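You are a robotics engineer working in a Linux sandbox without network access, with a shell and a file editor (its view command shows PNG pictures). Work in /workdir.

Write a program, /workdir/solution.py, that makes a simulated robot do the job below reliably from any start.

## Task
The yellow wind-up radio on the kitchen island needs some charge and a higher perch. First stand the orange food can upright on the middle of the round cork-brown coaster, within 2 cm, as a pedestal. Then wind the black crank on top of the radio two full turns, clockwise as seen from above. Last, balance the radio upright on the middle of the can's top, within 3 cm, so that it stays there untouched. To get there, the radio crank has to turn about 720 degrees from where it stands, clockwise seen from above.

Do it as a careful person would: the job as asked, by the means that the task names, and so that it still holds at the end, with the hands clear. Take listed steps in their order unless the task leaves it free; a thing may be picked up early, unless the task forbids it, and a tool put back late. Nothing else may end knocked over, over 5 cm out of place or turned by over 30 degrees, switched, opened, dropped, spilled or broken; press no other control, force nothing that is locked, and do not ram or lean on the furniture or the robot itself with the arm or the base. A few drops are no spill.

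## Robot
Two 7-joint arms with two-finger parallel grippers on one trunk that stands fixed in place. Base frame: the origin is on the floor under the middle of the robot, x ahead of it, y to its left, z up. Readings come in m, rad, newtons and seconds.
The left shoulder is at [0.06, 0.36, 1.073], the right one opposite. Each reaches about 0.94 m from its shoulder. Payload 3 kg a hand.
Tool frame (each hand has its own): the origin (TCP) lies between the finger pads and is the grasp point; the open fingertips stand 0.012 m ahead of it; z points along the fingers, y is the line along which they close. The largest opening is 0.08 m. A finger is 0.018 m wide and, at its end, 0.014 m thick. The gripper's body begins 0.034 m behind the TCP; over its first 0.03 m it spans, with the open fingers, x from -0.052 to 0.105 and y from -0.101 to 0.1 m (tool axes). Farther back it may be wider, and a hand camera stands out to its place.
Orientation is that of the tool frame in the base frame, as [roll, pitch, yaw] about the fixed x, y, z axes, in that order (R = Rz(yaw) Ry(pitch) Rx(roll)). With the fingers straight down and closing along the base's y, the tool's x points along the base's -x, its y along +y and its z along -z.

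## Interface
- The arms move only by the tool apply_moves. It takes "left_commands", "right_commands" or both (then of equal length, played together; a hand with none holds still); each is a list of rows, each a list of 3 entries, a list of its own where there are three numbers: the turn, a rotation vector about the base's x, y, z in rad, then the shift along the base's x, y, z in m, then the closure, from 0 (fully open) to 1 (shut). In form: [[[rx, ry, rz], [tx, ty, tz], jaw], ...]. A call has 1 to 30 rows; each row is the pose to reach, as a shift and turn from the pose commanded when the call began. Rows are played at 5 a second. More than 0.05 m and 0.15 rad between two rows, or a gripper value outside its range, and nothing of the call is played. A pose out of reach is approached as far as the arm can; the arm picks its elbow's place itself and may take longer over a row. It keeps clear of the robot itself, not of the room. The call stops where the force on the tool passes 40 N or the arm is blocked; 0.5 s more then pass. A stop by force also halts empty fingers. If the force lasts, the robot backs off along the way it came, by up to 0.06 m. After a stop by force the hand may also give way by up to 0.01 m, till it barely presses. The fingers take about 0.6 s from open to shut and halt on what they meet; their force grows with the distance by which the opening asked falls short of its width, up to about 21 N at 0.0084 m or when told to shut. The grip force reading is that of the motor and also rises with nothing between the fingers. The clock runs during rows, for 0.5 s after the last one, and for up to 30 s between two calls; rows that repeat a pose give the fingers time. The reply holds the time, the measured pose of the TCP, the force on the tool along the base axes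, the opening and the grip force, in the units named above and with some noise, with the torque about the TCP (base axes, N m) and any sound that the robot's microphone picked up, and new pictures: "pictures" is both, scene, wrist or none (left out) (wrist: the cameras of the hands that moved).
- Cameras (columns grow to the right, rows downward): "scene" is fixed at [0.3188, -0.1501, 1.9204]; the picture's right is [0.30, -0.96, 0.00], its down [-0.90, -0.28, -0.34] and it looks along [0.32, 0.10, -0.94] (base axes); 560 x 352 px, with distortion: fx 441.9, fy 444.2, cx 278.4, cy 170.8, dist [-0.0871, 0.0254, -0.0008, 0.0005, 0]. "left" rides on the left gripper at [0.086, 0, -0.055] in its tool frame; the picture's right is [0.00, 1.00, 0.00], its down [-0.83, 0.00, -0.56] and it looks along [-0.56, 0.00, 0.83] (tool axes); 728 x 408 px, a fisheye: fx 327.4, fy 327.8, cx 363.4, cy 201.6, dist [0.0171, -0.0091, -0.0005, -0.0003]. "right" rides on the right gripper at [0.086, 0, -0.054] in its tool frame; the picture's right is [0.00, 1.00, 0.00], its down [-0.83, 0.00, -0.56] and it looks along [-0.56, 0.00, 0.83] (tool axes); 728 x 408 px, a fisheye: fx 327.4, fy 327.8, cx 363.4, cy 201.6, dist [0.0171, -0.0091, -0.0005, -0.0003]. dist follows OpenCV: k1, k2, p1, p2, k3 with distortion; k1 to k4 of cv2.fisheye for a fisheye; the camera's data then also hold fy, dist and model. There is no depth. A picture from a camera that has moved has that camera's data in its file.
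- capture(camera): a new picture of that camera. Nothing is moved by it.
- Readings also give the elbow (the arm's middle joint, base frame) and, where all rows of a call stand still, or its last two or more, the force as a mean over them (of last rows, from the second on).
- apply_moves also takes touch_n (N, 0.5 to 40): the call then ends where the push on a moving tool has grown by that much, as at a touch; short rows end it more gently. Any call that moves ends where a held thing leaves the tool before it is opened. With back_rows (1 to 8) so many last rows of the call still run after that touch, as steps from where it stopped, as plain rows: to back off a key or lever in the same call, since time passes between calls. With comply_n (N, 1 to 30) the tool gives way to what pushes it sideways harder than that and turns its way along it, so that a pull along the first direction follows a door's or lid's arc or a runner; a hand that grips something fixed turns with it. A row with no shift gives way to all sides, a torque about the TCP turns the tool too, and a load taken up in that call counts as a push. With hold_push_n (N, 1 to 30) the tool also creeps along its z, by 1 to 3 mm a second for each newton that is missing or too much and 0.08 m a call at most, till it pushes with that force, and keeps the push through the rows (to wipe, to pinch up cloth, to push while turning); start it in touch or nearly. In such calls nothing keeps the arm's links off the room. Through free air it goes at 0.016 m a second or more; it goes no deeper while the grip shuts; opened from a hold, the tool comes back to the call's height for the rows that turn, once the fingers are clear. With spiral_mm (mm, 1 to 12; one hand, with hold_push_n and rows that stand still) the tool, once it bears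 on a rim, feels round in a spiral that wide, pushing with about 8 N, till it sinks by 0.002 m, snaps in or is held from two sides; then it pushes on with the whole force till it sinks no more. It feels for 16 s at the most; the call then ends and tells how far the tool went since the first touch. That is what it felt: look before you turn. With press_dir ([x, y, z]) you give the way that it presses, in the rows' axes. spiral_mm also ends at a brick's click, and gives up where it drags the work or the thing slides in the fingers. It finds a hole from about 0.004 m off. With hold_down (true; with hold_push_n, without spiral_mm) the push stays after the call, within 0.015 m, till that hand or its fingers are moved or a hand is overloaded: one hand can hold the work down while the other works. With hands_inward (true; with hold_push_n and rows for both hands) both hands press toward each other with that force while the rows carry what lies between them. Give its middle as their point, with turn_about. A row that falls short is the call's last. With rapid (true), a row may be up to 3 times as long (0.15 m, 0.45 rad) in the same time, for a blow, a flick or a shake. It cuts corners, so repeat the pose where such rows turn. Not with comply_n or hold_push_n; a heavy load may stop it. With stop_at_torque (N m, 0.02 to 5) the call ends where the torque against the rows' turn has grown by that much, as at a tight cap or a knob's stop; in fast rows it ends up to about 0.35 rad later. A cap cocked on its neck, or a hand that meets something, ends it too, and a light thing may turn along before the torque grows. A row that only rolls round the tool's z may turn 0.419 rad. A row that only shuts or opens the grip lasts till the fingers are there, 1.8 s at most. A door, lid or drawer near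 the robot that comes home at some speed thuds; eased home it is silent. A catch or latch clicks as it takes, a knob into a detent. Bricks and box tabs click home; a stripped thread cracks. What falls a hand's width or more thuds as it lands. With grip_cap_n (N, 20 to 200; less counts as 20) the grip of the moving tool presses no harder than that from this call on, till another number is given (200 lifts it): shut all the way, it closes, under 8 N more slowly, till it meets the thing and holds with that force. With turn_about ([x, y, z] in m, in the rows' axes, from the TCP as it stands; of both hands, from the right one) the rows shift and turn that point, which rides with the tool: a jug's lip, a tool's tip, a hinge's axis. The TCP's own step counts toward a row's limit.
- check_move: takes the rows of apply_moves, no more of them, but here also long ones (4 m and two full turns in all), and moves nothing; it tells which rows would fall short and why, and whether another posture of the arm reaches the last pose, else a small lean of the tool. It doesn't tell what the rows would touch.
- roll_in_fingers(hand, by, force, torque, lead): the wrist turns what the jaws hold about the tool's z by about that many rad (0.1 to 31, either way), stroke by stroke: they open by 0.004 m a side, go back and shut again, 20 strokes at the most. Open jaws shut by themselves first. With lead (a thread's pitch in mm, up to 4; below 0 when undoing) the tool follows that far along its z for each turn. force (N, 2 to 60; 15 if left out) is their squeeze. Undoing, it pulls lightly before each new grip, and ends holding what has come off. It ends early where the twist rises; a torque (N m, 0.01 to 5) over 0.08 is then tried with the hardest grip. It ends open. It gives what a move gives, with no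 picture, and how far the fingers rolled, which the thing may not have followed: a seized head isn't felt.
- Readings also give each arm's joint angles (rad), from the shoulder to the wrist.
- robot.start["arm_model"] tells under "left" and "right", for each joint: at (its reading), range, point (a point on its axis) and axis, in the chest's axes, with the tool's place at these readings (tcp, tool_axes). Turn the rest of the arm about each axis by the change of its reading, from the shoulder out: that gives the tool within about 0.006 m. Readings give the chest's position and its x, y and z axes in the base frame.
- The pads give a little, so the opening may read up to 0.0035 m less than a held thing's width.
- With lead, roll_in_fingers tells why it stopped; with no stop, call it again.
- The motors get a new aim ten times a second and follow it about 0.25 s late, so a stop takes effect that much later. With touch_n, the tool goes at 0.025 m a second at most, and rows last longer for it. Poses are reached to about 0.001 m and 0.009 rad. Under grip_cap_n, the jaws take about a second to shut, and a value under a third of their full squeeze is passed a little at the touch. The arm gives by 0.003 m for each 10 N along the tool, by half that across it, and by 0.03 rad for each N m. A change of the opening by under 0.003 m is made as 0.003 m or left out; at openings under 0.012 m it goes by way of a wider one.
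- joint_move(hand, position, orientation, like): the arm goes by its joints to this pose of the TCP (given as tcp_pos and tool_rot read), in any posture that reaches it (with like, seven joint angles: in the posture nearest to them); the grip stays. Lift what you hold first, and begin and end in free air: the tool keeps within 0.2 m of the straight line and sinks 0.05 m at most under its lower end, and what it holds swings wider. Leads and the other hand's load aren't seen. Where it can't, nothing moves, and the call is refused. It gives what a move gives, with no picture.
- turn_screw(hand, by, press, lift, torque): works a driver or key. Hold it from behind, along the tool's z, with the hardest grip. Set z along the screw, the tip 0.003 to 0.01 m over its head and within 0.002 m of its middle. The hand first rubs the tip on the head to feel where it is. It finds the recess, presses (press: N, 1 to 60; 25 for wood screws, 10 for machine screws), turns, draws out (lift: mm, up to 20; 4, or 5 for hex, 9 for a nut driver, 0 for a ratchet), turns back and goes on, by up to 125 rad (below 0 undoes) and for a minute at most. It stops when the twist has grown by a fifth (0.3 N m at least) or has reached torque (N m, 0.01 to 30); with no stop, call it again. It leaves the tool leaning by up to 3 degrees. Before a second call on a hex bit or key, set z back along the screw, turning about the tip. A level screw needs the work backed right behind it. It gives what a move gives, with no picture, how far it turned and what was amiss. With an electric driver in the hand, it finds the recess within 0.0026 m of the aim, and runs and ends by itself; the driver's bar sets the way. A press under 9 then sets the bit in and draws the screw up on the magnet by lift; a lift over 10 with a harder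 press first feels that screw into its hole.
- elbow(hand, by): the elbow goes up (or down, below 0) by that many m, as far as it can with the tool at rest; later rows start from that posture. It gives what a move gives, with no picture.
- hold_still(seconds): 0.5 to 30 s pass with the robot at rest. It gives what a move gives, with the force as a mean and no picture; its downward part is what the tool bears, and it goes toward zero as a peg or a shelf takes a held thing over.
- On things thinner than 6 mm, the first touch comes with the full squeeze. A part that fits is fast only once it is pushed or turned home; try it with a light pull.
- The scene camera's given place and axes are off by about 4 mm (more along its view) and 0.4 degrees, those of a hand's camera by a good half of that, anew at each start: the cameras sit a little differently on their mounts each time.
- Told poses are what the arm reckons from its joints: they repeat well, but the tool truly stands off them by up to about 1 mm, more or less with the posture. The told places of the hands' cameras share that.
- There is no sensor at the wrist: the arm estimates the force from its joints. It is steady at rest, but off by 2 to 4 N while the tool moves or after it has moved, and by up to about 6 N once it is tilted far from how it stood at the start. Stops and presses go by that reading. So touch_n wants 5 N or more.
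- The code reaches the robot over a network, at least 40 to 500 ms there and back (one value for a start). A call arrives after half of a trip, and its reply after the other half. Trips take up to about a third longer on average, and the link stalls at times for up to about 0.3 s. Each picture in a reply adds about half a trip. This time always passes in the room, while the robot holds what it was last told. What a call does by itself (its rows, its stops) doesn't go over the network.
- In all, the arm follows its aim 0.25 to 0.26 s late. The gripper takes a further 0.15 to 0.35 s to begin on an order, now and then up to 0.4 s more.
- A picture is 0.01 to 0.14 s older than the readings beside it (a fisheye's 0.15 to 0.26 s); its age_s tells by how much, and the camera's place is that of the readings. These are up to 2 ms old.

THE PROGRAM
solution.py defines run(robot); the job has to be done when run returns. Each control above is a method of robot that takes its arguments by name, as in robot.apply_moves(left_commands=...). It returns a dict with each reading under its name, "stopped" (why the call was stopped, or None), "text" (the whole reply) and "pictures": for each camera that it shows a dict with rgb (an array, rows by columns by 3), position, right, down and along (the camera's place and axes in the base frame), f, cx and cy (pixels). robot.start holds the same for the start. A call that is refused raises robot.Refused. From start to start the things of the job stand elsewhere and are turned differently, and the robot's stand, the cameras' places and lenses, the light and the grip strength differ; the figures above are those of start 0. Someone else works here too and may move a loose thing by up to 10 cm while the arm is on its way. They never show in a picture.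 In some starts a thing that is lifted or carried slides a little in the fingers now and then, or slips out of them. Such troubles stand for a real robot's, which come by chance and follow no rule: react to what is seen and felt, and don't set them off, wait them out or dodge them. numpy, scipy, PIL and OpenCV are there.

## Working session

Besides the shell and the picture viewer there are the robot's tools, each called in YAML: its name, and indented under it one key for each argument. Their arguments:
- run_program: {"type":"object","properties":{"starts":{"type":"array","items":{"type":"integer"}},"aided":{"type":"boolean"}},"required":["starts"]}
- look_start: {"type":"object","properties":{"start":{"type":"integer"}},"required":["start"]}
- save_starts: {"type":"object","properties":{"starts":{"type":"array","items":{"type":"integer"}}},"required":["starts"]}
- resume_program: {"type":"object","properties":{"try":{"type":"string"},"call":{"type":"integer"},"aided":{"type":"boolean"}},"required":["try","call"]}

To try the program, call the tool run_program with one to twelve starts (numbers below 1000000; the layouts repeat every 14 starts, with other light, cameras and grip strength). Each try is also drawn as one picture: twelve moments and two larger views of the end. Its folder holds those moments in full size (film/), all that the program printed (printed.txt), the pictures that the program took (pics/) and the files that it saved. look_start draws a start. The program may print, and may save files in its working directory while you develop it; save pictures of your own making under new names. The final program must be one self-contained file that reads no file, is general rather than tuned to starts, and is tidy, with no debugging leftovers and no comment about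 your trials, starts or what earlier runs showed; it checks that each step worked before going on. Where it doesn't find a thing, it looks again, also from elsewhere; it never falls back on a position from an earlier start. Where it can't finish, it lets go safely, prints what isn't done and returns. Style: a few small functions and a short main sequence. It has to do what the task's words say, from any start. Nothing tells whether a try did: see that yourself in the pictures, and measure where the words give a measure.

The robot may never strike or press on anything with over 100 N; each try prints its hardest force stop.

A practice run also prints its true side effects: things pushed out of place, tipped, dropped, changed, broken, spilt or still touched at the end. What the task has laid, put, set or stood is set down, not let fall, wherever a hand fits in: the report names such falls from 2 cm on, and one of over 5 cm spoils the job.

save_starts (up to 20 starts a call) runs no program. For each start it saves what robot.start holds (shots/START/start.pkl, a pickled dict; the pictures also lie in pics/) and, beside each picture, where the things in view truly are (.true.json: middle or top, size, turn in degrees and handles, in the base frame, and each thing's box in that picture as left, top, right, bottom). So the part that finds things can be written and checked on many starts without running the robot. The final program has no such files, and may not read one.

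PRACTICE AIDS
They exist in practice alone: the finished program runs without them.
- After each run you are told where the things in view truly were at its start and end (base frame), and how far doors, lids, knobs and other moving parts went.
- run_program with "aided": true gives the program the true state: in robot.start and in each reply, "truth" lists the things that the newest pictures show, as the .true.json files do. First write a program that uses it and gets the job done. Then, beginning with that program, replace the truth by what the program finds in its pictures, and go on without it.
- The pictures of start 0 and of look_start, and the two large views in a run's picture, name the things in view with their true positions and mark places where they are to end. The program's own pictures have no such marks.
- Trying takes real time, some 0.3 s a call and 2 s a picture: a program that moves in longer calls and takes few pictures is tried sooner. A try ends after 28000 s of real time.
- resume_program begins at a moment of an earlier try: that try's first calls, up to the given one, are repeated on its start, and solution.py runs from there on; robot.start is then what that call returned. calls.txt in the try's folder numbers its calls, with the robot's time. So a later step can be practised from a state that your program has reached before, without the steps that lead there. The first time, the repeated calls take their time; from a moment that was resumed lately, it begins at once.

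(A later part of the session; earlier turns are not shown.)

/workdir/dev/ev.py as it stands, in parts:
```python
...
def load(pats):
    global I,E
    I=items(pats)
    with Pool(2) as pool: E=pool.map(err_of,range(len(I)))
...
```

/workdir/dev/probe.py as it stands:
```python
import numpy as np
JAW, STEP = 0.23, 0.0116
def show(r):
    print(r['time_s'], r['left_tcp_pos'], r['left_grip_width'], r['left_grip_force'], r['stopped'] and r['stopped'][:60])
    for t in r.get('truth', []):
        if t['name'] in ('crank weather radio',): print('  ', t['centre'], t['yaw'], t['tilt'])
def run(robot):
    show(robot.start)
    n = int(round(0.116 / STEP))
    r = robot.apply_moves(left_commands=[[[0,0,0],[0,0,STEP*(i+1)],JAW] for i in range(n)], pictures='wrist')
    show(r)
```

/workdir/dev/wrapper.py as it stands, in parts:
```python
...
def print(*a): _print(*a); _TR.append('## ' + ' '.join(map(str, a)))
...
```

run_program:
  starts: [2009,2010,2011,2012,2013,2014,2015]
  aided: false

```text
start 2009: the program ran to its end; ended at 227 s after 102 calls; force stops 0; side effects: none; picture: runs/033_start2009/film.png
truly, at the start (base frame, m): peaches can middle [0.581, -0.049, 0.965], turned 133.0 degrees; coaster middle [0.616, 0.173, 0.913], turned 142.0 degrees; radio crank middle [0.755, -0.152, 1.021], turned to -0.0 degrees (shut 0.0, open 360.0); crank weather radio middle [0.755, -0.118, 0.958], turned -90.0 degrees; radio band dial middle [0.711, -0.16, 0.94], turned to 0.0 degrees (shut 0.0, open 120.0); radio switch middle [0.711, -0.112, 0.943], turned to -0.0 degrees (shut 0.0, open 30.0)
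truly, at the end (base frame, m): peaches can middle [0.616, 0.173, 0.971], turned 154.0 degrees; coaster middle [0.616, 0.173, 0.913], turned 142.0 degrees; radio crank middle [0.615, 0.14, 1.137], turned to 723.1 degrees (shut 0.0, open 360.0); crank weather radio middle [0.617, 0.174, 1.074], turned -90.0 degrees; radio switch middle [0.573, 0.18, 1.059], turned to -0.0 degrees (shut 0.0, open 30.0); radio band dial middle [0.572, 0.132, 1.056], turned to 0.0 degrees (shut 0.0, open 120.0)
truly, parts that move: radio crank turns from 0 (shut) to 360 (open) degrees: -0 at the start, -0.5 to 723.1 on the way, 723.1 at the end; radio band dial turns from 0 (shut) to 120 (open) degrees: 0 at the start, 0 to 0 on the way, 0 at the end; radio switch turns from 0 (shut) to 30 (open) degrees: -0 at the start, -0 to -0 on the way, -0 at the end; island right drawer slides from 0 (shut) to 390 (open) mm: 0 at the start, 0 to 0 on the way, 0 at the end; island middle top drawer slides from 0 (shut) to 390 (open) mm: 0 at the start, 0 to 0 on the way, 0 at the end; kitchen scale tare button slides from 0 (shut) to 2 (open) mm: -0 at the start, -0 to -0 on the way, -0 at the end
Trying again: the can is no longer between the fingers
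Done: the wound radio stands on the can on the coaster

start 2010: the program ran to its end; ended at 259 s after 111 calls; force stops 0; side effects: none; picture: runs/033_start2010/film.png
truly, at the start (base frame, m): peaches can middle [0.617, 0.14, 0.965], turned 117.0 degrees; coaster middle [0.708, 0.346, 0.913], turned 16.0 degrees; radio crank middle [0.804, -0.163, 1.021], turned to -0.0 degrees (shut 0.0, open 360.0); crank weather radio middle [0.804, -0.129, 0.958], turned -90.0 degrees
truly, at the end (base frame, m): peaches can middle [0.71, 0.344, 0.971], turned 137.0 degrees; coaster middle [0.708, 0.346, 0.913], turned 16.0 degrees; radio crank middle [0.711, 0.311, 1.137], turned to 720.0 degrees (shut 0.0, open 360.0); crank weather radio middle [0.711, 0.345, 1.074], turned -90.0 degrees; radio switch middle [0.667, 0.351, 1.059], turned to -0.0 degrees (shut 0.0, open 30.0); radio band dial middle [0.667, 0.303, 1.056], turned to 0.0 degrees (shut 0.0, open 120.0)
truly, parts that move: radio crank turns from 0 (shut) to 360 (open) degrees: -0 at the start, -0.5 to 726.3 on the way, 720 at the end; radio band dial turns from 0 (shut) to 120 (open) degrees: 0 at the start, 0 to 0 on the way, 0 at the end; island right drawer slides from 0 (shut) to 390 (open) mm: 0 at the start, 0 to 0 on the way, 0 at the end; island middle top drawer slides from 0 (shut) to 390 (open) mm: 0 at the start, 0 to 0 on the way, 0 at the end; kitchen scale tare button slides from 0 (shut) to 2 (open) mm: -0 at the start, -0 to -0 on the way, -0 at the end; radio switch turns from 0 (shut) to 30 (open) degrees: -0 at the start, -0 to -0 on the way, -0 at the end
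Done: the wound radio stands on the can on the coaster

start 2011: the program ran to its end; ended at 255 s after 117 calls; force stops 1, the hardest at 40 N; side effects: none; picture: runs/033_start2011/film.png
truly, at the start (base frame, m): peaches can middle [0.706, -0.041, 0.965], turned -1.0 degrees; coaster middle [0.61, 0.099, 0.913], turned -81.0 degrees; radio crank middle [0.881, -0.153, 1.021], turned to -0.0 degrees (shut 0.0, open 360.0); crank weather radio middle [0.881, -0.119, 0.958], turned -90.0 degrees; cereal bowl middle [0.88, 0.1, 0.941], turned 180.0 degrees; white paper bag middle [0.94, 0.29, 0.999]
truly, at the end (base frame, m): peaches can middle [0.614, 0.098, 0.971], turned 14.0 degrees; coaster middle [0.61, 0.099, 0.913], turned -81.0 degrees; radio crank middle [0.615, 0.068, 1.137], turned to 720.0 degrees (shut 0.0, open 360.0); crank weather radio middle [0.614, 0.102, 1.074], turned -90.0 degrees; radio switch middle [0.571, 0.108, 1.059], turned to -0.0 degrees (shut 0.0, open 30.0); radio band dial middle [0.57, 0.06, 1.056], turned to 0.0 degrees (shut 0.0, open 120.0)
truly, parts that move: radio crank turns from 0 (shut) to 360 (open) degrees: -0 at the start, -0.6 to 723.6 on the way, 720 at the end; radio switch turns from 0 (shut) to 30 (open) degrees: -0 at the start, -0 to -0 on the way, -0 at the end; radio band dial turns from 0 (shut) to 120 (open) degrees: 0 at the start, 0 to 0 on the way, 0 at the end; island right drawer slides from 0 (shut) to 390 (open) mm: 0 at the start, 0 to 0 on the way, 0 at the end
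Trying again: the right hand lost its hold
Trying again: the right hand lost its hold
Done: the wound radio stands on the can on the coaster

start 2012: the program ran to its end; ended at 227 s after 104 calls; force stops 0; side effects: none; picture: runs/033_start2012/film.png
truly, at the start (base frame, m): peaches can middle [0.693, -0.05, 0.965], turned 41.0 degrees; coaster middle [0.656, 0.225, 0.913], turned 94.0 degrees; radio crank middle [0.797, -0.091, 1.021], turned to -0.0 degrees (shut 0.0, open 360.0); crank weather radio middle [0.797, -0.057, 0.958], turned -90.0 degrees
truly, at the end (base frame, m): peaches can middle [0.659, 0.224, 0.971], turned 61.0 degrees; coaster middle [0.656, 0.225, 0.913], turned 94.0 degrees; radio crank middle [0.656, 0.192, 1.137], turned to 726.0 degrees (shut 0.0, open 360.0); crank weather radio middle [0.659, 0.226, 1.074], turned -90.0 degrees; radio switch middle [0.616, 0.232, 1.059], turned to -0.0 degrees (shut 0.0, open 30.0); radio band dial middle [0.615, 0.184, 1.056], turned to 0.0 degrees (shut 0.0, open 120.0)
truly, parts that move: radio crank turns from 0 (shut) to 360 (open) degrees: -0 at the start, -0.7 to 726.1 on the way, 726 at the end; radio switch turns from 0 (shut) to 30 (open) degrees: -0 at the start, -0 to -0 on the way, -0 at the end; radio band dial turns from 0 (shut) to 120 (open) degrees: 0 at the start, 0 to 0 on the way, 0 at the end; island right drawer slides from 0 (shut) to 390 (open) mm: 0 at the start, 0 to 0 on the way, 0 at the end; island middle top drawer slides from 0 (shut) to 390 (open) mm: 0 at the start, 0 to 0 on the way, 0 at the end; kitchen scale tare button slides from 0 (shut) to 2 (open) mm: -0 at the start, -0 to -0 on the way, -0 at the end
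Done: the wound radio stands on the can on the coaster

start 2013: the program ran to its end; ended at 225 s after 91 calls; force stops 0; side effects: none; picture: runs/033_start2013/film.png
truly, at the start (base frame, m): peaches can middle [0.747, -0.044, 0.965], turned -36.0 degrees; coaster middle [0.65, 0.133, 0.913], turned -80.0 degrees; radio crank middle [0.861, -0.183, 1.021], turned to -0.0 degrees (shut 0.0, open 360.0); crank weather radio middle [0.861, -0.149, 0.958], turned -90.0 degrees
truly, at the end (base frame, m): peaches can middle [0.651, 0.133, 0.971], turned -20.0 degrees; coaster middle [0.65, 0.133, 0.913], turned -80.0 degrees; radio crank middle [0.649, 0.101, 1.137], turned to 724.9 degrees (shut 0.0, open 360.0); crank weather radio middle [0.652, 0.134, 1.074], turned -90.0 degrees; radio switch middle [0.608, 0.14, 1.059], turned to -0.0 degrees (shut 0.0, open 30.0); radio band dial middle [0.607, 0.092, 1.056], turned to 0.0 degrees (shut 0.0, open 120.0)
truly, parts that move: radio crank turns from 0 (shut) to 360 (open) degrees: -0 at the start, -0.2 to 724.9 on the way, 724.9 at the end; radio switch turns from 0 (shut) to 30 (open) degrees: -0 at the start, -0 to -0 on the way, -0 at the end; radio band dial turns from 0 (shut) to 120 (open) degrees: 0 at the start, 0 to 0 on the way, 0 at the end; island right drawer slides from 0 (shut) to 390 (open) mm: 0 at the start, 0 to 0 on the way, 0 at the end; island middle top drawer slides from 0 (shut) to 390 (open) mm: 0 at the start, 0 to 0 on the way, 0 at the end
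Done: the wound radio stands on the can on the coaster

start 2014: the program ran to its end; ended at 206 s after 90 calls; force stops 0; side effects: none; picture: runs/033_start2014/film.png
truly, at the start (base frame, m): peaches can middle [0.711, 0.095, 0.965], turned 123.0 degrees; coaster middle [0.543, 0.112, 0.913], turned -77.0 degrees; radio crank middle [0.855, -0.221, 1.021], turned to -0.0 degrees (shut 0.0, open 360.0); crank weather radio middle [0.855, -0.187, 0.958], turned -90.0 degrees; radio band dial middle [0.811, -0.229, 0.94], turned to 0.0 degrees (shut 0.0, open 120.0); radio switch middle [0.811, -0.181, 0.943], turned to -0.0 degrees (shut 0.0, open 30.0)
truly, at the end (base frame, m): peaches can middle [0.544, 0.111, 0.971], turned 119.0 degrees; coaster middle [0.543, 0.112, 0.913], turned -77.0 degrees; radio crank middle [0.539, 0.084, 1.137], turned to 728.4 degrees (shut 0.0, open 360.0); crank weather radio middle [0.544, 0.117, 1.074], turned -90.0 degrees; radio switch middle [0.5, 0.124, 1.059], turned to -0.0 degrees (shut 0.0, open 30.0); radio band dial middle [0.499, 0.076, 1.056], turned to 0.0 degrees (shut 0.0, open 120.0)
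truly, parts that move: radio crank turns from 0 (shut) to 360 (open) degrees: -0 at the start, -0.3 to 728.4 on the way, 728.4 at the end; radio band dial turns from 0 (shut) to 120 (open) degrees: 0 at the start, 0 to 0 on the way, 0 at the end; radio switch turns from 0 (shut) to 30 (open) degrees: -0 at the start, -0 to -0 on the way, -0 at the end; island right drawer slides from 0 (shut) to 390 (open) mm: 0 at the start, 0 to 0 on the way, 0 at the end; island middle top drawer slides from 0 (shut) to 390 (open) mm: 0 at the start, 0 to 0 on the way, 0 at the end; coin bank lid turns from 0 (shut) to 90 (open) degrees: -0 at the start, -0 to -0 on the way, -0 at the end
Done: the wound radio stands on the can on the coaster

start 2015: the program ran to its end; ended at 203 s after 89 calls; force stops 0; side effects: none; picture: runs/033_start2015/film.png
truly, at the start (base frame, m): peaches can middle [0.618, -0.063, 0.965], turned 18.0 degrees; coaster middle [0.546, 0.105, 0.913], turned -82.0 degrees; radio crank middle [0.886, -0.205, 1.021], turned to -0.0 degrees (shut 0.0, open 360.0); crank weather radio middle [0.886, -0.171, 0.958], turned -90.0 degrees; radio band dial middle [0.842, -0.213, 0.94], turned to 0.0 degrees (shut 0.0, open 120.0); radio switch middle [0.842, -0.165, 0.943], turned to -0.0 degrees (shut 0.0, open 30.0)
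truly, at the end (base frame, m): peaches can middle [0.548, 0.105, 0.971], turned 34.0 degrees; coaster middle [0.546, 0.105, 0.913], turned -82.0 degrees; radio crank middle [0.548, 0.074, 1.137], turned to 723.6 degrees (shut 0.0, open 360.0); crank weather radio middle [0.55, 0.108, 1.074], turned -90.0 degrees; radio switch middle [0.506, 0.114, 1.059], turned to -0.0 degrees (shut 0.0, open 30.0); radio band dial middle [0.505, 0.066, 1.056], turned to 0.0 degrees (shut 0.0, open 120.0)
truly, parts that move: radio crank turns from 0 (shut) to 360 (open) degrees: -0 at the start, -0.6 to 723.6 on the way, 723.6 at the end; radio band dial turns from 0 (shut) to 120 (open) degrees: 0 at the start, 0 to 0 on the way, 0 at the end; radio switch turns from 0 (shut) to 30 (open) degrees: -0 at the start, -0 to -0 on the way, -0 at the end; island right drawer slides from 0 (shut) to 390 (open) mm: 0 at the start, 0 to 0 on the way, 0 at the end; island middle top drawer slides from 0 (shut) to 390 (open) mm: 0 at the start, 0 to 0 on the way, 0 at the end; coin bank lid turns from 0 (shut) to 90 (open) degrees: -0 at the start, -0 to -0 on the way, -0 at the end
Done: the wound radio stands on the can on the coaster
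```

View /workdir/runs/032_start2007/film.png

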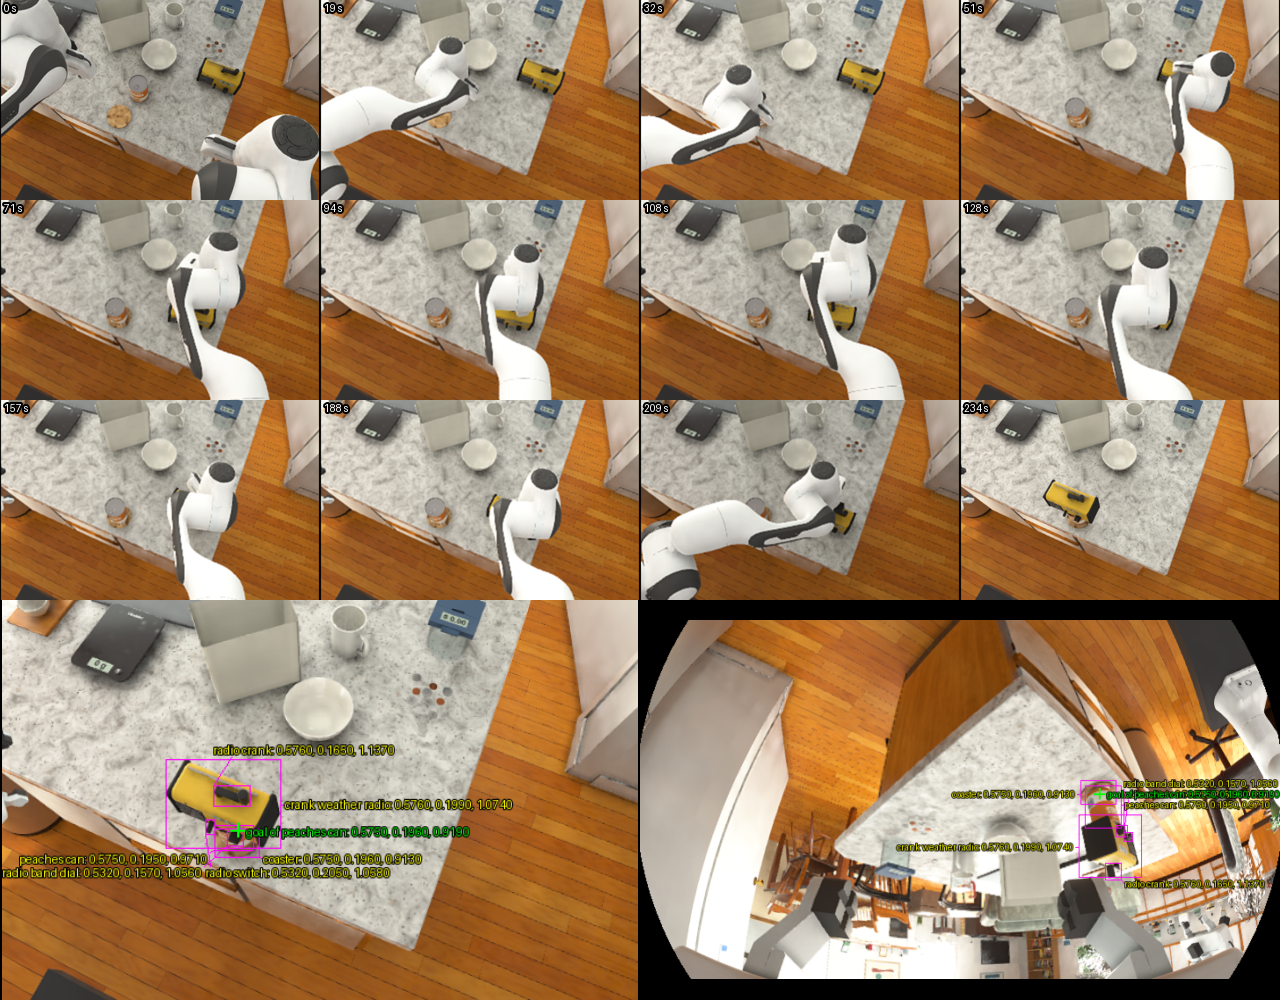

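```bash
cd /workdir && cmp dev/main.py solution.py && echo same && ls runs/033_start2011 && cut -c1-230 runs/033_start2011/calls.txt | sed -n 1,60p
```

```text
same
calls.txt
film
film.png
pics
printed.txt
solution.py
1 3.0 s apply_moves
2 6.0 s apply_moves
3 6.8 s apply_moves
4 11.0 s apply_moves
5 11.8 s apply_moves
6 13.2 s apply_moves
7 17.2 s apply_moves
8 18.0 s apply_moves
9 19.5 s apply_moves
10 20.5 s apply_moves
11 21.3 s apply_moves
12 23.2 s apply_moves
13 24.1 s apply_moves
14 27.9 s apply_moves
15 28.6 s apply_moves
16 31.4 s apply_moves
17 32.5 s apply_moves
18 33.7 s apply_moves
19 35.5 s apply_moves
20 36.9 s apply_moves
21 37.6 s apply_moves
22 41.0 s apply_moves
23 41.8 s apply_moves
24 43.2 s apply_moves
25 47.0 s apply_moves
26 47.8 s apply_moves
27 49.8 s apply_moves
28 53.4 s apply_moves
29 54.2 s apply_moves
30 56.0 s apply_moves
31 57.8 s apply_moves
32 64.4 s apply_moves
33 66.0 s apply_moves
34 66.8 s apply_moves
35 68.3 s apply_moves
36 72.1 s apply_moves
37 72.9 s apply_moves
38 74.9 s apply_moves
39 81.6 s apply_moves
40 85.0 s apply_moves
41 86.8 s apply_moves
42 88.6 s apply_moves
43 95.2 s apply_moves
44 98.6 s apply_moves
45 99.4 s apply_moves
46 101.3 s apply_moves
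47 106.1 s apply_moves
48 106.9 s apply_moves
49 108.8 s apply_moves
50 115.5 s apply_moves
51 118.8 s apply_moves
52 120.5 s apply_moves
53 122.2 s apply_moves
54 128.8 s apply_moves
55 132.2 s apply_moves
56 133.0 s apply_moves
57 134.6 s apply_moves
58 138.4 s apply_moves
59 139.2 s apply_moves
60 141.2 s apply_moves
```

View /workdir/runs/033_start2011/film.png

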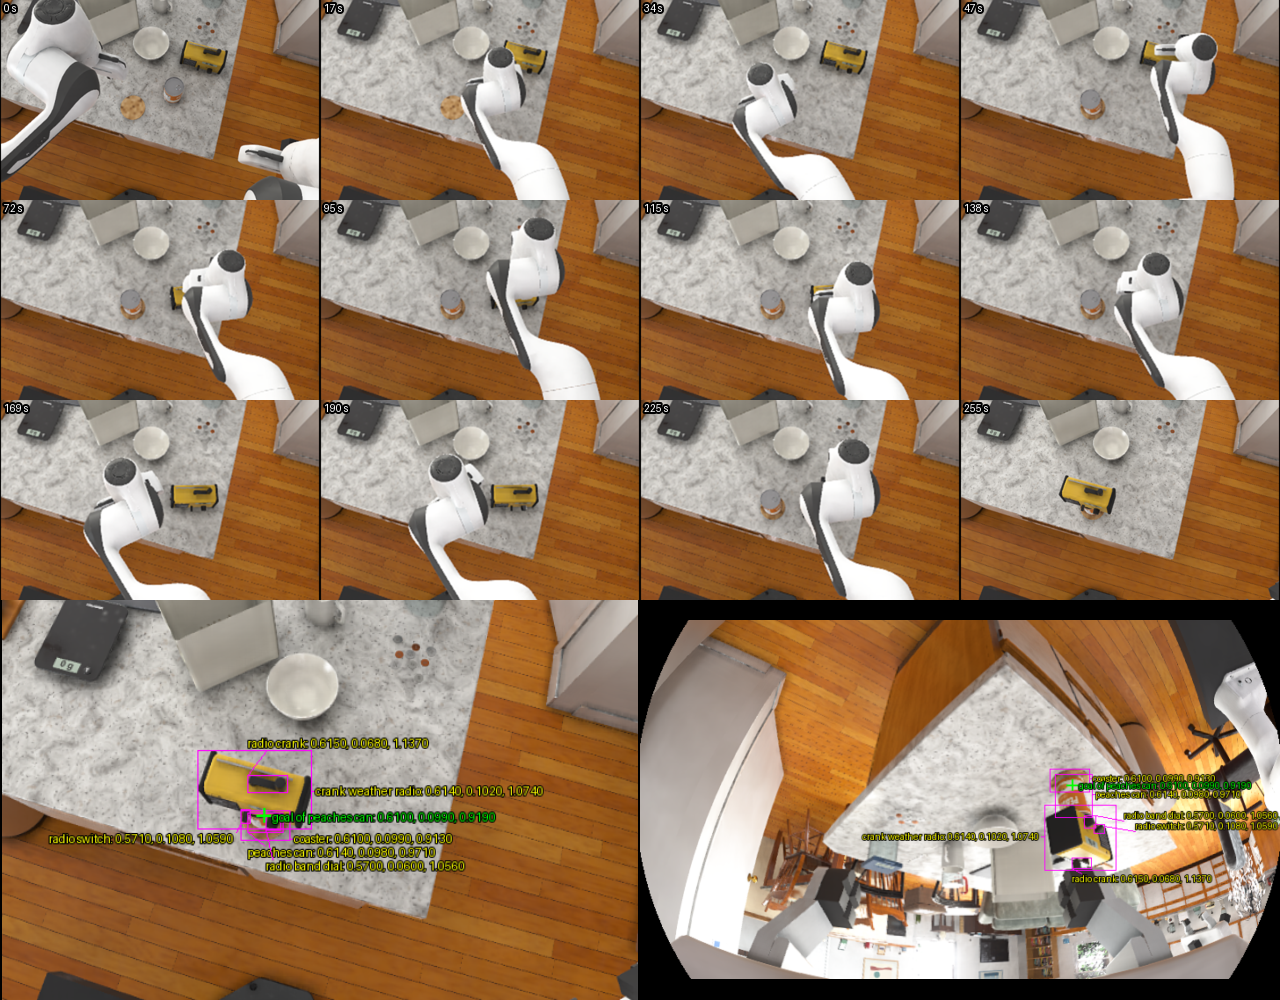

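```bash
cd /workdir && sed -n 60,120p runs/033_start2011/calls.txt | tr '\n' ';' | sed 's/ apply_moves//g'; echo; ls runs/033_start2011/pics | tr '\n' ' '; echo; cat runs/033_start2011/printed.txt; cat dev/sheet.py; cat dev/wrapper.py
```

```text
60 141.2 s;61 147.8 s;62 149.9 s;63 151.9 s;64 153.7 s;65 160.3 s;66 162.3 s;67 163.1 s;68 169.5 s;69 170.3 s;70 173.6 s;71 174.3 s;72 175.7 s;73 179.7 s;74 180.5 s;75 182.0 s;76 183.4 s;77 184.4 s;78 186.2 s;79 189.0 s;80 189.8 s;81 192.8 s;82 193.6 s;83 194.9 s;84 198.9 s;85 199.7 s;86 201.2 s;87 202.4 s;88 203.2 s;89 204.9 s;90 206.5 s;91 208.3 s;92 211.8 s;93 212.6 s;94 216.2 s;95 217.0 s;96 220.6 s;97 221.3 s;98 224.7 s;99 225.5 s;100 226.9 s;101 230.9 s;102 231.7 s;103 233.0 s;104 234.2 s;105 235.0 s;106 236.3 s;107 238.9 s;108 239.7 s;109 242.0 s;110 242.8 s;111 245.3 s;112 246.4 s;113 247.7 s;114 249.4 s;115 252.9 s;116 253.7 s;117 255.0 s;
000_left.json 000_left.png 000_right.json 000_right.png 000_scene.json 000_scene.png 004_right.json 004_right.png 006_right.json 006_right.png 011_right.json 011_right.png 014_right.json 014_right.png 019_right.json 019_right.png 027_right.json 027_right.png 030_right.json 030_right.png 034_right.json 034_right.png 044_right.json 044_right.png 048_right.json 048_right.png 059_right.json 059_right.png 063_right.json 063_right.png 075_right.json 075_right.png 079_right.json 079_right.png 089_right.json 089_right.png 092_right.json 092_right.png 094_right.json 094_right.png 098_right.json 098_right.png 104_right.json 104_right.png 107_right.json 107_right.png 110_right.json 110_right.png 114_right.json 114_right.png 119_right.json 119_right.png 122_right.json 122_right.png 124_right.json 124_right.png 127_right.json 127_right.png 130_right.json 130_right.png 133_right.json 133_right.png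 137_right.json 137_right.png 139_left.json 139_left.png 146_right.json 146_right.png 
Trying again: the right hand lost its hold
Trying again: the right hand lost its hold
Done: the wound radio stands on the can on the coaster
import sys,pickle,cv2,numpy as np
L=pickle.load(open(sys.argv[1]+'/log.pkl','rb')); tags=sys.argv[2].split(','); sc=float(sys.argv[3]) if len(sys.argv)>3 else 0.7
ims=[]
for i,(tag,r) in enumerate(L):
    if tag in tags or str(i) in tags:
        for c,p in r['pictures'].items():
            if c=='scene': continue
            im=cv2.resize(p['rgb'][:,:,::-1],None,fx=sc,fy=sc,interpolation=cv2.INTER_AREA); cv2.putText(im,f'{i} {tag}',(5,18),0,.6,(0,255,0),2); ims.append(im)
n=3 if sc<=0.75 else 2
while len(ims)%n: ims.append(ims[0]*0)
cv2.imwrite('dev/v.png',np.vstack([np.hstack(ims[j:j+n]) for j in range(0,len(ims),n)]))


# ======== development wrapper ========
import pickle as _pk, sys as _sys, time as _time
np.set_printoptions(precision=3, suppress=True, linewidth=200)
_run, _LOG, _TR, _T, _EST = run, [], [], {}, []
def _tag():
    f, names = _sys._getframe(2), []
    while f and f.f_code.co_name != 'run':
        if f.f_code.co_name not in ('play', 'move', '<listcomp>', 'confirmed'): names.append(f.f_code.co_name)
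        f = f.f_back
    return '/'.join(names[::-1])
def _poses(ts):
    T = {t['name']: t for t in ts}; P = {}
    for n, k in (('peaches can', 'can'), ('coaster', 'coaster')):
        if n in T: P[k] = np.array([*T[n]['centre'][:2], T[n]['foot_top_z'][0], 0, np.radians(T[n].get('tilt', 0)), 0])
    if 'radio crank' in T and 'crank weather radio' in T:
        c, r = T['radio crank'], T['crank weather radio']
        P['radio'] = np.array([*c['pivot'][:2], c['pivot'][2] - 0.1, np.radians(r['yaw']), np.radians(r.get('tilt', 0)), np.radians(c['now'])])
    return P
def _show(p): return '[%.3f %.3f %.3f %.0f %.0f %.0f]' % (*p[:3], *np.degrees(p[3:]))
class _Proxy:
    def __init__(s, robot): s.r, s.start, s.Refused, s.n = robot, robot.start, robot.Refused, 0
    def apply_moves(s, **kw):
        side = 'left' if 'left_commands' in kw else 'right'; tag = _tag()
        r = s.r.apply_moves(**kw); s.n += 1; ex = ''
        if r.get('pictures'):
            _LOG.append((tag, {k: v for k, v in r.items() if k != 'text'})); _T.clear(); _T.update(_poses(r.get('truth', [])))
            ex = f' pic{len(_LOG)-1} ' + ' '.join(k[:2] + _show(v) for k, v in _T.items())
        for ln in r['text'].split('\n'):
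            if 'out of reach' in ln or 'sound' in ln: ex += ' !!' + ln[:120]
        if r['stopped']: ex += ' STOP ' + r['stopped'][:70]
        _TR.append(f"{s.n} {r['time_s']} {side[0]} {tag} {np.array(r[side+'_tcp_pos'])} F{np.array(r[side+'_contact_force'])} w{r[side+'_grip_width']}{ex}")
        return r
def _err(name, pose):
    if name not in _T: return ''
    e = pose - _T[name]; k = np.round(e[3] / np.pi); e[3] -= k * np.pi; e[5] = wrap(e[5] - k * np.pi)
    return ' err[%.1f %.1f %.1f %.1f %.1f %.1f]' % (*e[:3] * 1e3, *np.degrees(e[3:]))
_fit, _print = fit, print
def fit(view, name, pose, free):
    m, p = _fit(view, name, pose, free); _TR.append(f'      fit {name} {m:.2f} {_show(p)}{_err(name, p)}'); return m, p
def print(*a): _print(*a); _TR.append('## ' + ' '.join(map(str, a)))
def run(robot):
    try: _run(_Proxy(robot))
    finally: _pk.dump(_LOG, open('log.pkl', 'wb')); open('trace.txt', 'w').write('\n'.join(_TR) + '\n')
```

```bash
cd /workdir && python - <<'E'
import cv2,json,numpy as np
d='runs/033_start2011/pics/'
ims=[]
for n in '094 098 104 107 110 114 119 122 124 127 130 133'.split():
    im=cv2.resize(cv2.imread(d+n+'_right.png'),None,fx=.65,fy=.65,interpolation=cv2.INTER_AREA)
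    j=json.load(open(d+n+'_right.json'))
    cv2.putText(im,n+' '+str(np.round(j['position'],3)),(5,18),0,.55,(0,255,0),2); ims.append(im)
cv2.imwrite('dev/v.png',np.vstack([np.hstack(ims[j:j+3]) for j in range(0,12,3)]))
E
```

```text
(no output)
```

View /workdir/dev/v.png

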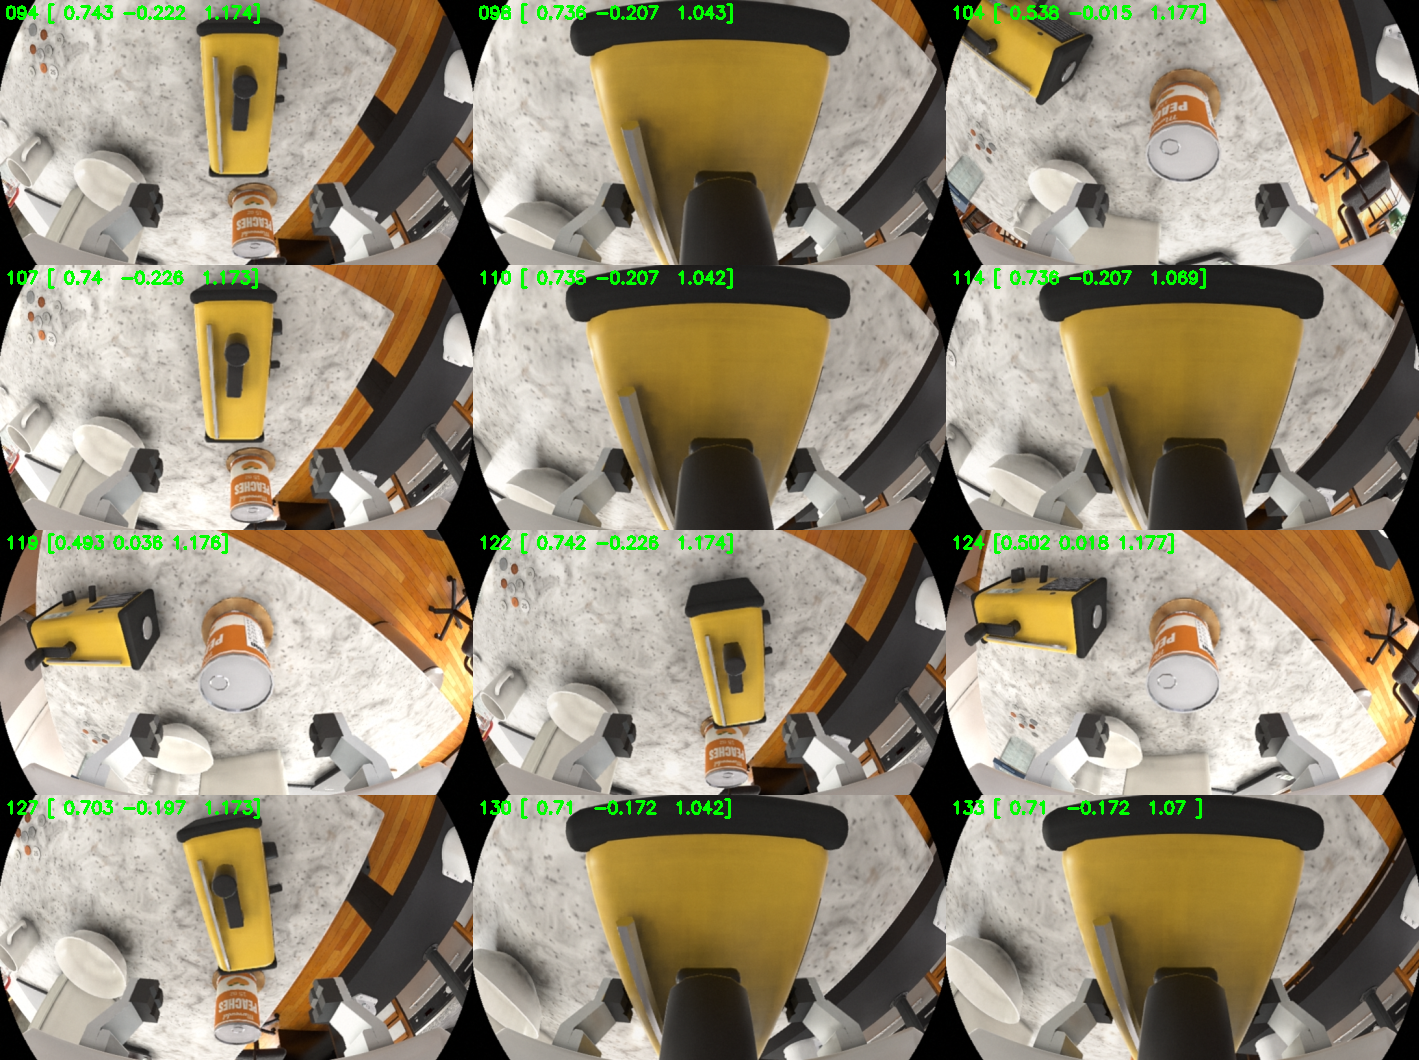

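```bash
cd /workdir && cp solution.py dev/final_tested.py && cat > solution.py <<'E'
def run(robot):
    r = robot.start
    print({k: r.get(k) for k in ('time_s', 'stopped', 'right_tcp_pos', 'right_contact_force', 'right_grip_width')})
    print(r.get('text', '')[:700])
E
```

```text
(no output)
```

resume_program:
  try: "033_start2011"
  call: 76

```text
start 2011: the program ran to its end; ended at 183 s after 0 calls; force stops 1, the hardest at 40 N; side effects: none; picture: runs/034_start2011/film.png
truly, at the start (base frame, m): peaches can middle [0.706, -0.041, 0.965], turned -1.0 degrees; coaster middle [0.61, 0.099, 0.913], turned -81.0 degrees; radio crank middle [0.881, -0.153, 1.021], turned to -0.0 degrees (shut 0.0, open 360.0); crank weather radio middle [0.881, -0.119, 0.958], turned -90.0 degrees; cereal bowl middle [0.88, 0.1, 0.941], turned 180.0 degrees; white paper bag middle [0.94, 0.29, 0.999]
truly, at the end (base frame, m): peaches can middle [0.614, 0.099, 0.971], turned 14.0 degrees; coaster middle [0.61, 0.099, 0.913], turned -81.0 degrees; radio crank middle [0.717, -0.153, 1.021], turned to 723.1 degrees (shut 0.0, open 360.0); crank weather radio middle [0.709, -0.12, 0.958], turned -73.0 degrees; radio switch middle [0.666, -0.127, 0.943], turned to -0.0 degrees (shut 0.0, open 30.0); radio band dial middle [0.679, -0.173, 0.94], turned to 0.0 degrees (shut 0.0, open 120.0); cereal bowl middle [0.88, 0.1, 0.941], turned 180.0 degrees; nickel coin middle [0.998, -0.131, 0.911], turned -92.0 degrees; quarter coin middle [1.016, -0.073, 0.911], turned -179.0 degrees; nickel coin middle [1.026, -0.11, 0.911], turned 162.0 degrees; penny coin middle [1.039, -0.136, 0.911], turned -160.0 degrees; penny coin middle [1.043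, -0.076, 0.911], turned 147.0 degrees; quarter coin middle [1.05, -0.1, 0.911], turned 128.0 degrees; quarter coin middle [1.071, -0.143, 0.911], turned -126.0 degrees; penny coin middle [1.072, -0.108, 0.911], turned 94.0 degrees; nickel coin middle [1.08, -0.064, 0.911], turned -145.0 degrees
truly, parts that move: radio crank turns from 0 (shut) to 360 (open) degrees: -0 at the start, -0.6 to 723.6 on the way, 723.1 at the end; radio switch turns from 0 (shut) to 30 (open) degrees: -0 at the start, -0 to -0 on the way, -0 at the end; radio band dial turns from 0 (shut) to 120 (open) degrees: 0 at the start, 0 to 0 on the way, 0 at the end
{'time_s': 183.4, 'stopped': 'stopped in row 3 (right hand): the force on the tool passed its limit at 40 N (the readings are from after the stop); the commanded pose is now the measured one', 'right_tcp_pos': [0.71, -0.1238, 1.0129], 'right_contact_force': [0.2, -0.6, 1.2], 'right_grip_width': 0.066}
time_s: 183.4
left_tcp_pos: [0.4399, 0.4099, 1.2998]
left_tool_rot: [3.141, 0.401, 2.438]
left_contact_force: [-1.2, 0.2, 1.0]
left_ft_torque: [-0.18, -0.16, -0.07]
left_grip_width: 0.08
left_grip_force: 0.1
left_joint angles: [0.201, -0.724, -0.316, 2.208, 0.07, 1.342, -0.78]
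left_elbow: [-0.0831, 0.4149, 1.3619]
right_tcp_pos: [0.71, -0.1238, 1.0129]
right_tool_rot: [3.138, -0.002, -1.278]
right_contact_force: [0.2, -0.6, 1.2]
right_ft_torque: [-0.04, -0.08, -0.05]
right_grip_width: 0.066
right_grip_force: 0.1
right_joint angles: [0.192, 0.501, 0.195, 1.524, -0.105, 1.129, -1.456]
right_elbow: [0.2762, -0.302, 1.311]
right joints allow a turn about the tool's z of: [3.665, -2.443]
chest po
```

resume_program:
  try: "033_start2011"
  call: 89

```text
start 2011: the program ran to its end; ended at 205 s after 0 calls; force stops 1, the hardest at 40 N; side effects: radio is still touched; picture: runs/035_start2011/film.png
truly, at the start (base frame, m): peaches can middle [0.706, -0.041, 0.965], turned -1.0 degrees; coaster middle [0.61, 0.099, 0.913], turned -81.0 degrees; radio crank middle [0.881, -0.153, 1.021], turned to -0.0 degrees (shut 0.0, open 360.0); crank weather radio middle [0.881, -0.119, 0.958], turned -90.0 degrees; cereal bowl middle [0.88, 0.1, 0.941], turned 180.0 degrees; white paper bag middle [0.94, 0.29, 0.999]
truly, at the end (base frame, m): peaches can middle [0.614, 0.099, 0.971], turned 14.0 degrees; coaster middle [0.61, 0.099, 0.913], turned -81.0 degrees; radio crank middle [0.685, -0.084, 1.048], turned to 723.1 degrees (shut 0.0, open 360.0); crank weather radio middle [0.68, -0.051, 0.986], turned -78.0 degrees; radio band dial middle [0.645, -0.101, 0.967], turned to 0.0 degrees (shut 0.0, open 120.0); cereal bowl middle [0.88, 0.1, 0.941], turned 180.0 degrees; island right drawer middle [0.736, 0.012, 0.744], slid to 0.0 (shut 0.0, open 0.39); nickel coin middle [0.998, -0.131, 0.911], turned -92.0 degrees; quarter coin middle [1.016, -0.073, 0.911], turned -179.0 degrees; nickel coin middle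 [1.026, -0.11, 0.911], turned 162.0 degrees; penny coin middle [1.043, -0.076, 0.911], turned 147.0 degrees; penny coin middle [1.039, -0.136, 0.911], turned -160.0 degrees; quarter coin middle [1.05, -0.1, 0.911], turned 128.0 degrees; penny coin middle [1.072, -0.108, 0.911], turned 94.0 degrees; nickel coin middle [1.08, -0.064, 0.911], turned -145.0 degrees; quarter coin middle [1.071, -0.143, 0.911], turned -126.0 degrees
truly, parts that move: radio crank turns from 0 (shut) to 360 (open) degrees: -0 at the start, -0 to 723.1 on the way, 723.1 at the end; radio band dial turns from 0 (shut) to 120 (open) degrees: 0 at the start, 0 to 0 on the way, 0 at the end; island right drawer slides from 0 (shut) to 390 (open) mm: 0 at the start, 0 to 0 on the way, 0 at the end
{'time_s': 205.0, 'stopped': None, 'right_tcp_pos': [0.6807, -0.0536, 1.0154], 'right_contact_force': [-2.0, -1.1, -8.2], 'right_grip_width': 0.0709}
time_s: 205.0
left_tcp_pos: [0.4401, 0.4098, 1.2997]
left_tool_rot: [3.141, 0.401, 2.438]
left_contact_force: [0.4, 0.8, 0.0]
left_ft_torque: [-0.19, 0.13, -0.14]
left_grip_width: 0.08
left_grip_force: 0.1
left_joint angles: [0.201, -0.724, -0.316, 2.208, 0.07, 1.342, -0.78]
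left_elbow: [-0.0831, 0.4149, 1.3619]
right_tcp_pos: [0.6807, -0.0536, 1.0154]
right_tool_rot: [3.14, 0.005, -1.377]
right_contact_force: [-2.0, -1.1, -8.2]
right_ft_torque: [-0.02, -0.27, 0.11]
right_grip_width: 0.0709
right_grip_force: 24.8
right_joint angles: [0.272, 0.503, 0.23, 1.522, -0.117, 1.131, -1.239]
right_elbow: [0.2692, -0.282, 1.311]
right joints allow a turn about the tool's z of: [3.491, -2.618]
chest po
```

```bash
cd /workdir && cp solution.py dev/probe.py && cp dev/final_tested.py solution.py && cmp solution.py runs/033_start2011/solution.py && echo restored
```

```text
restored
```

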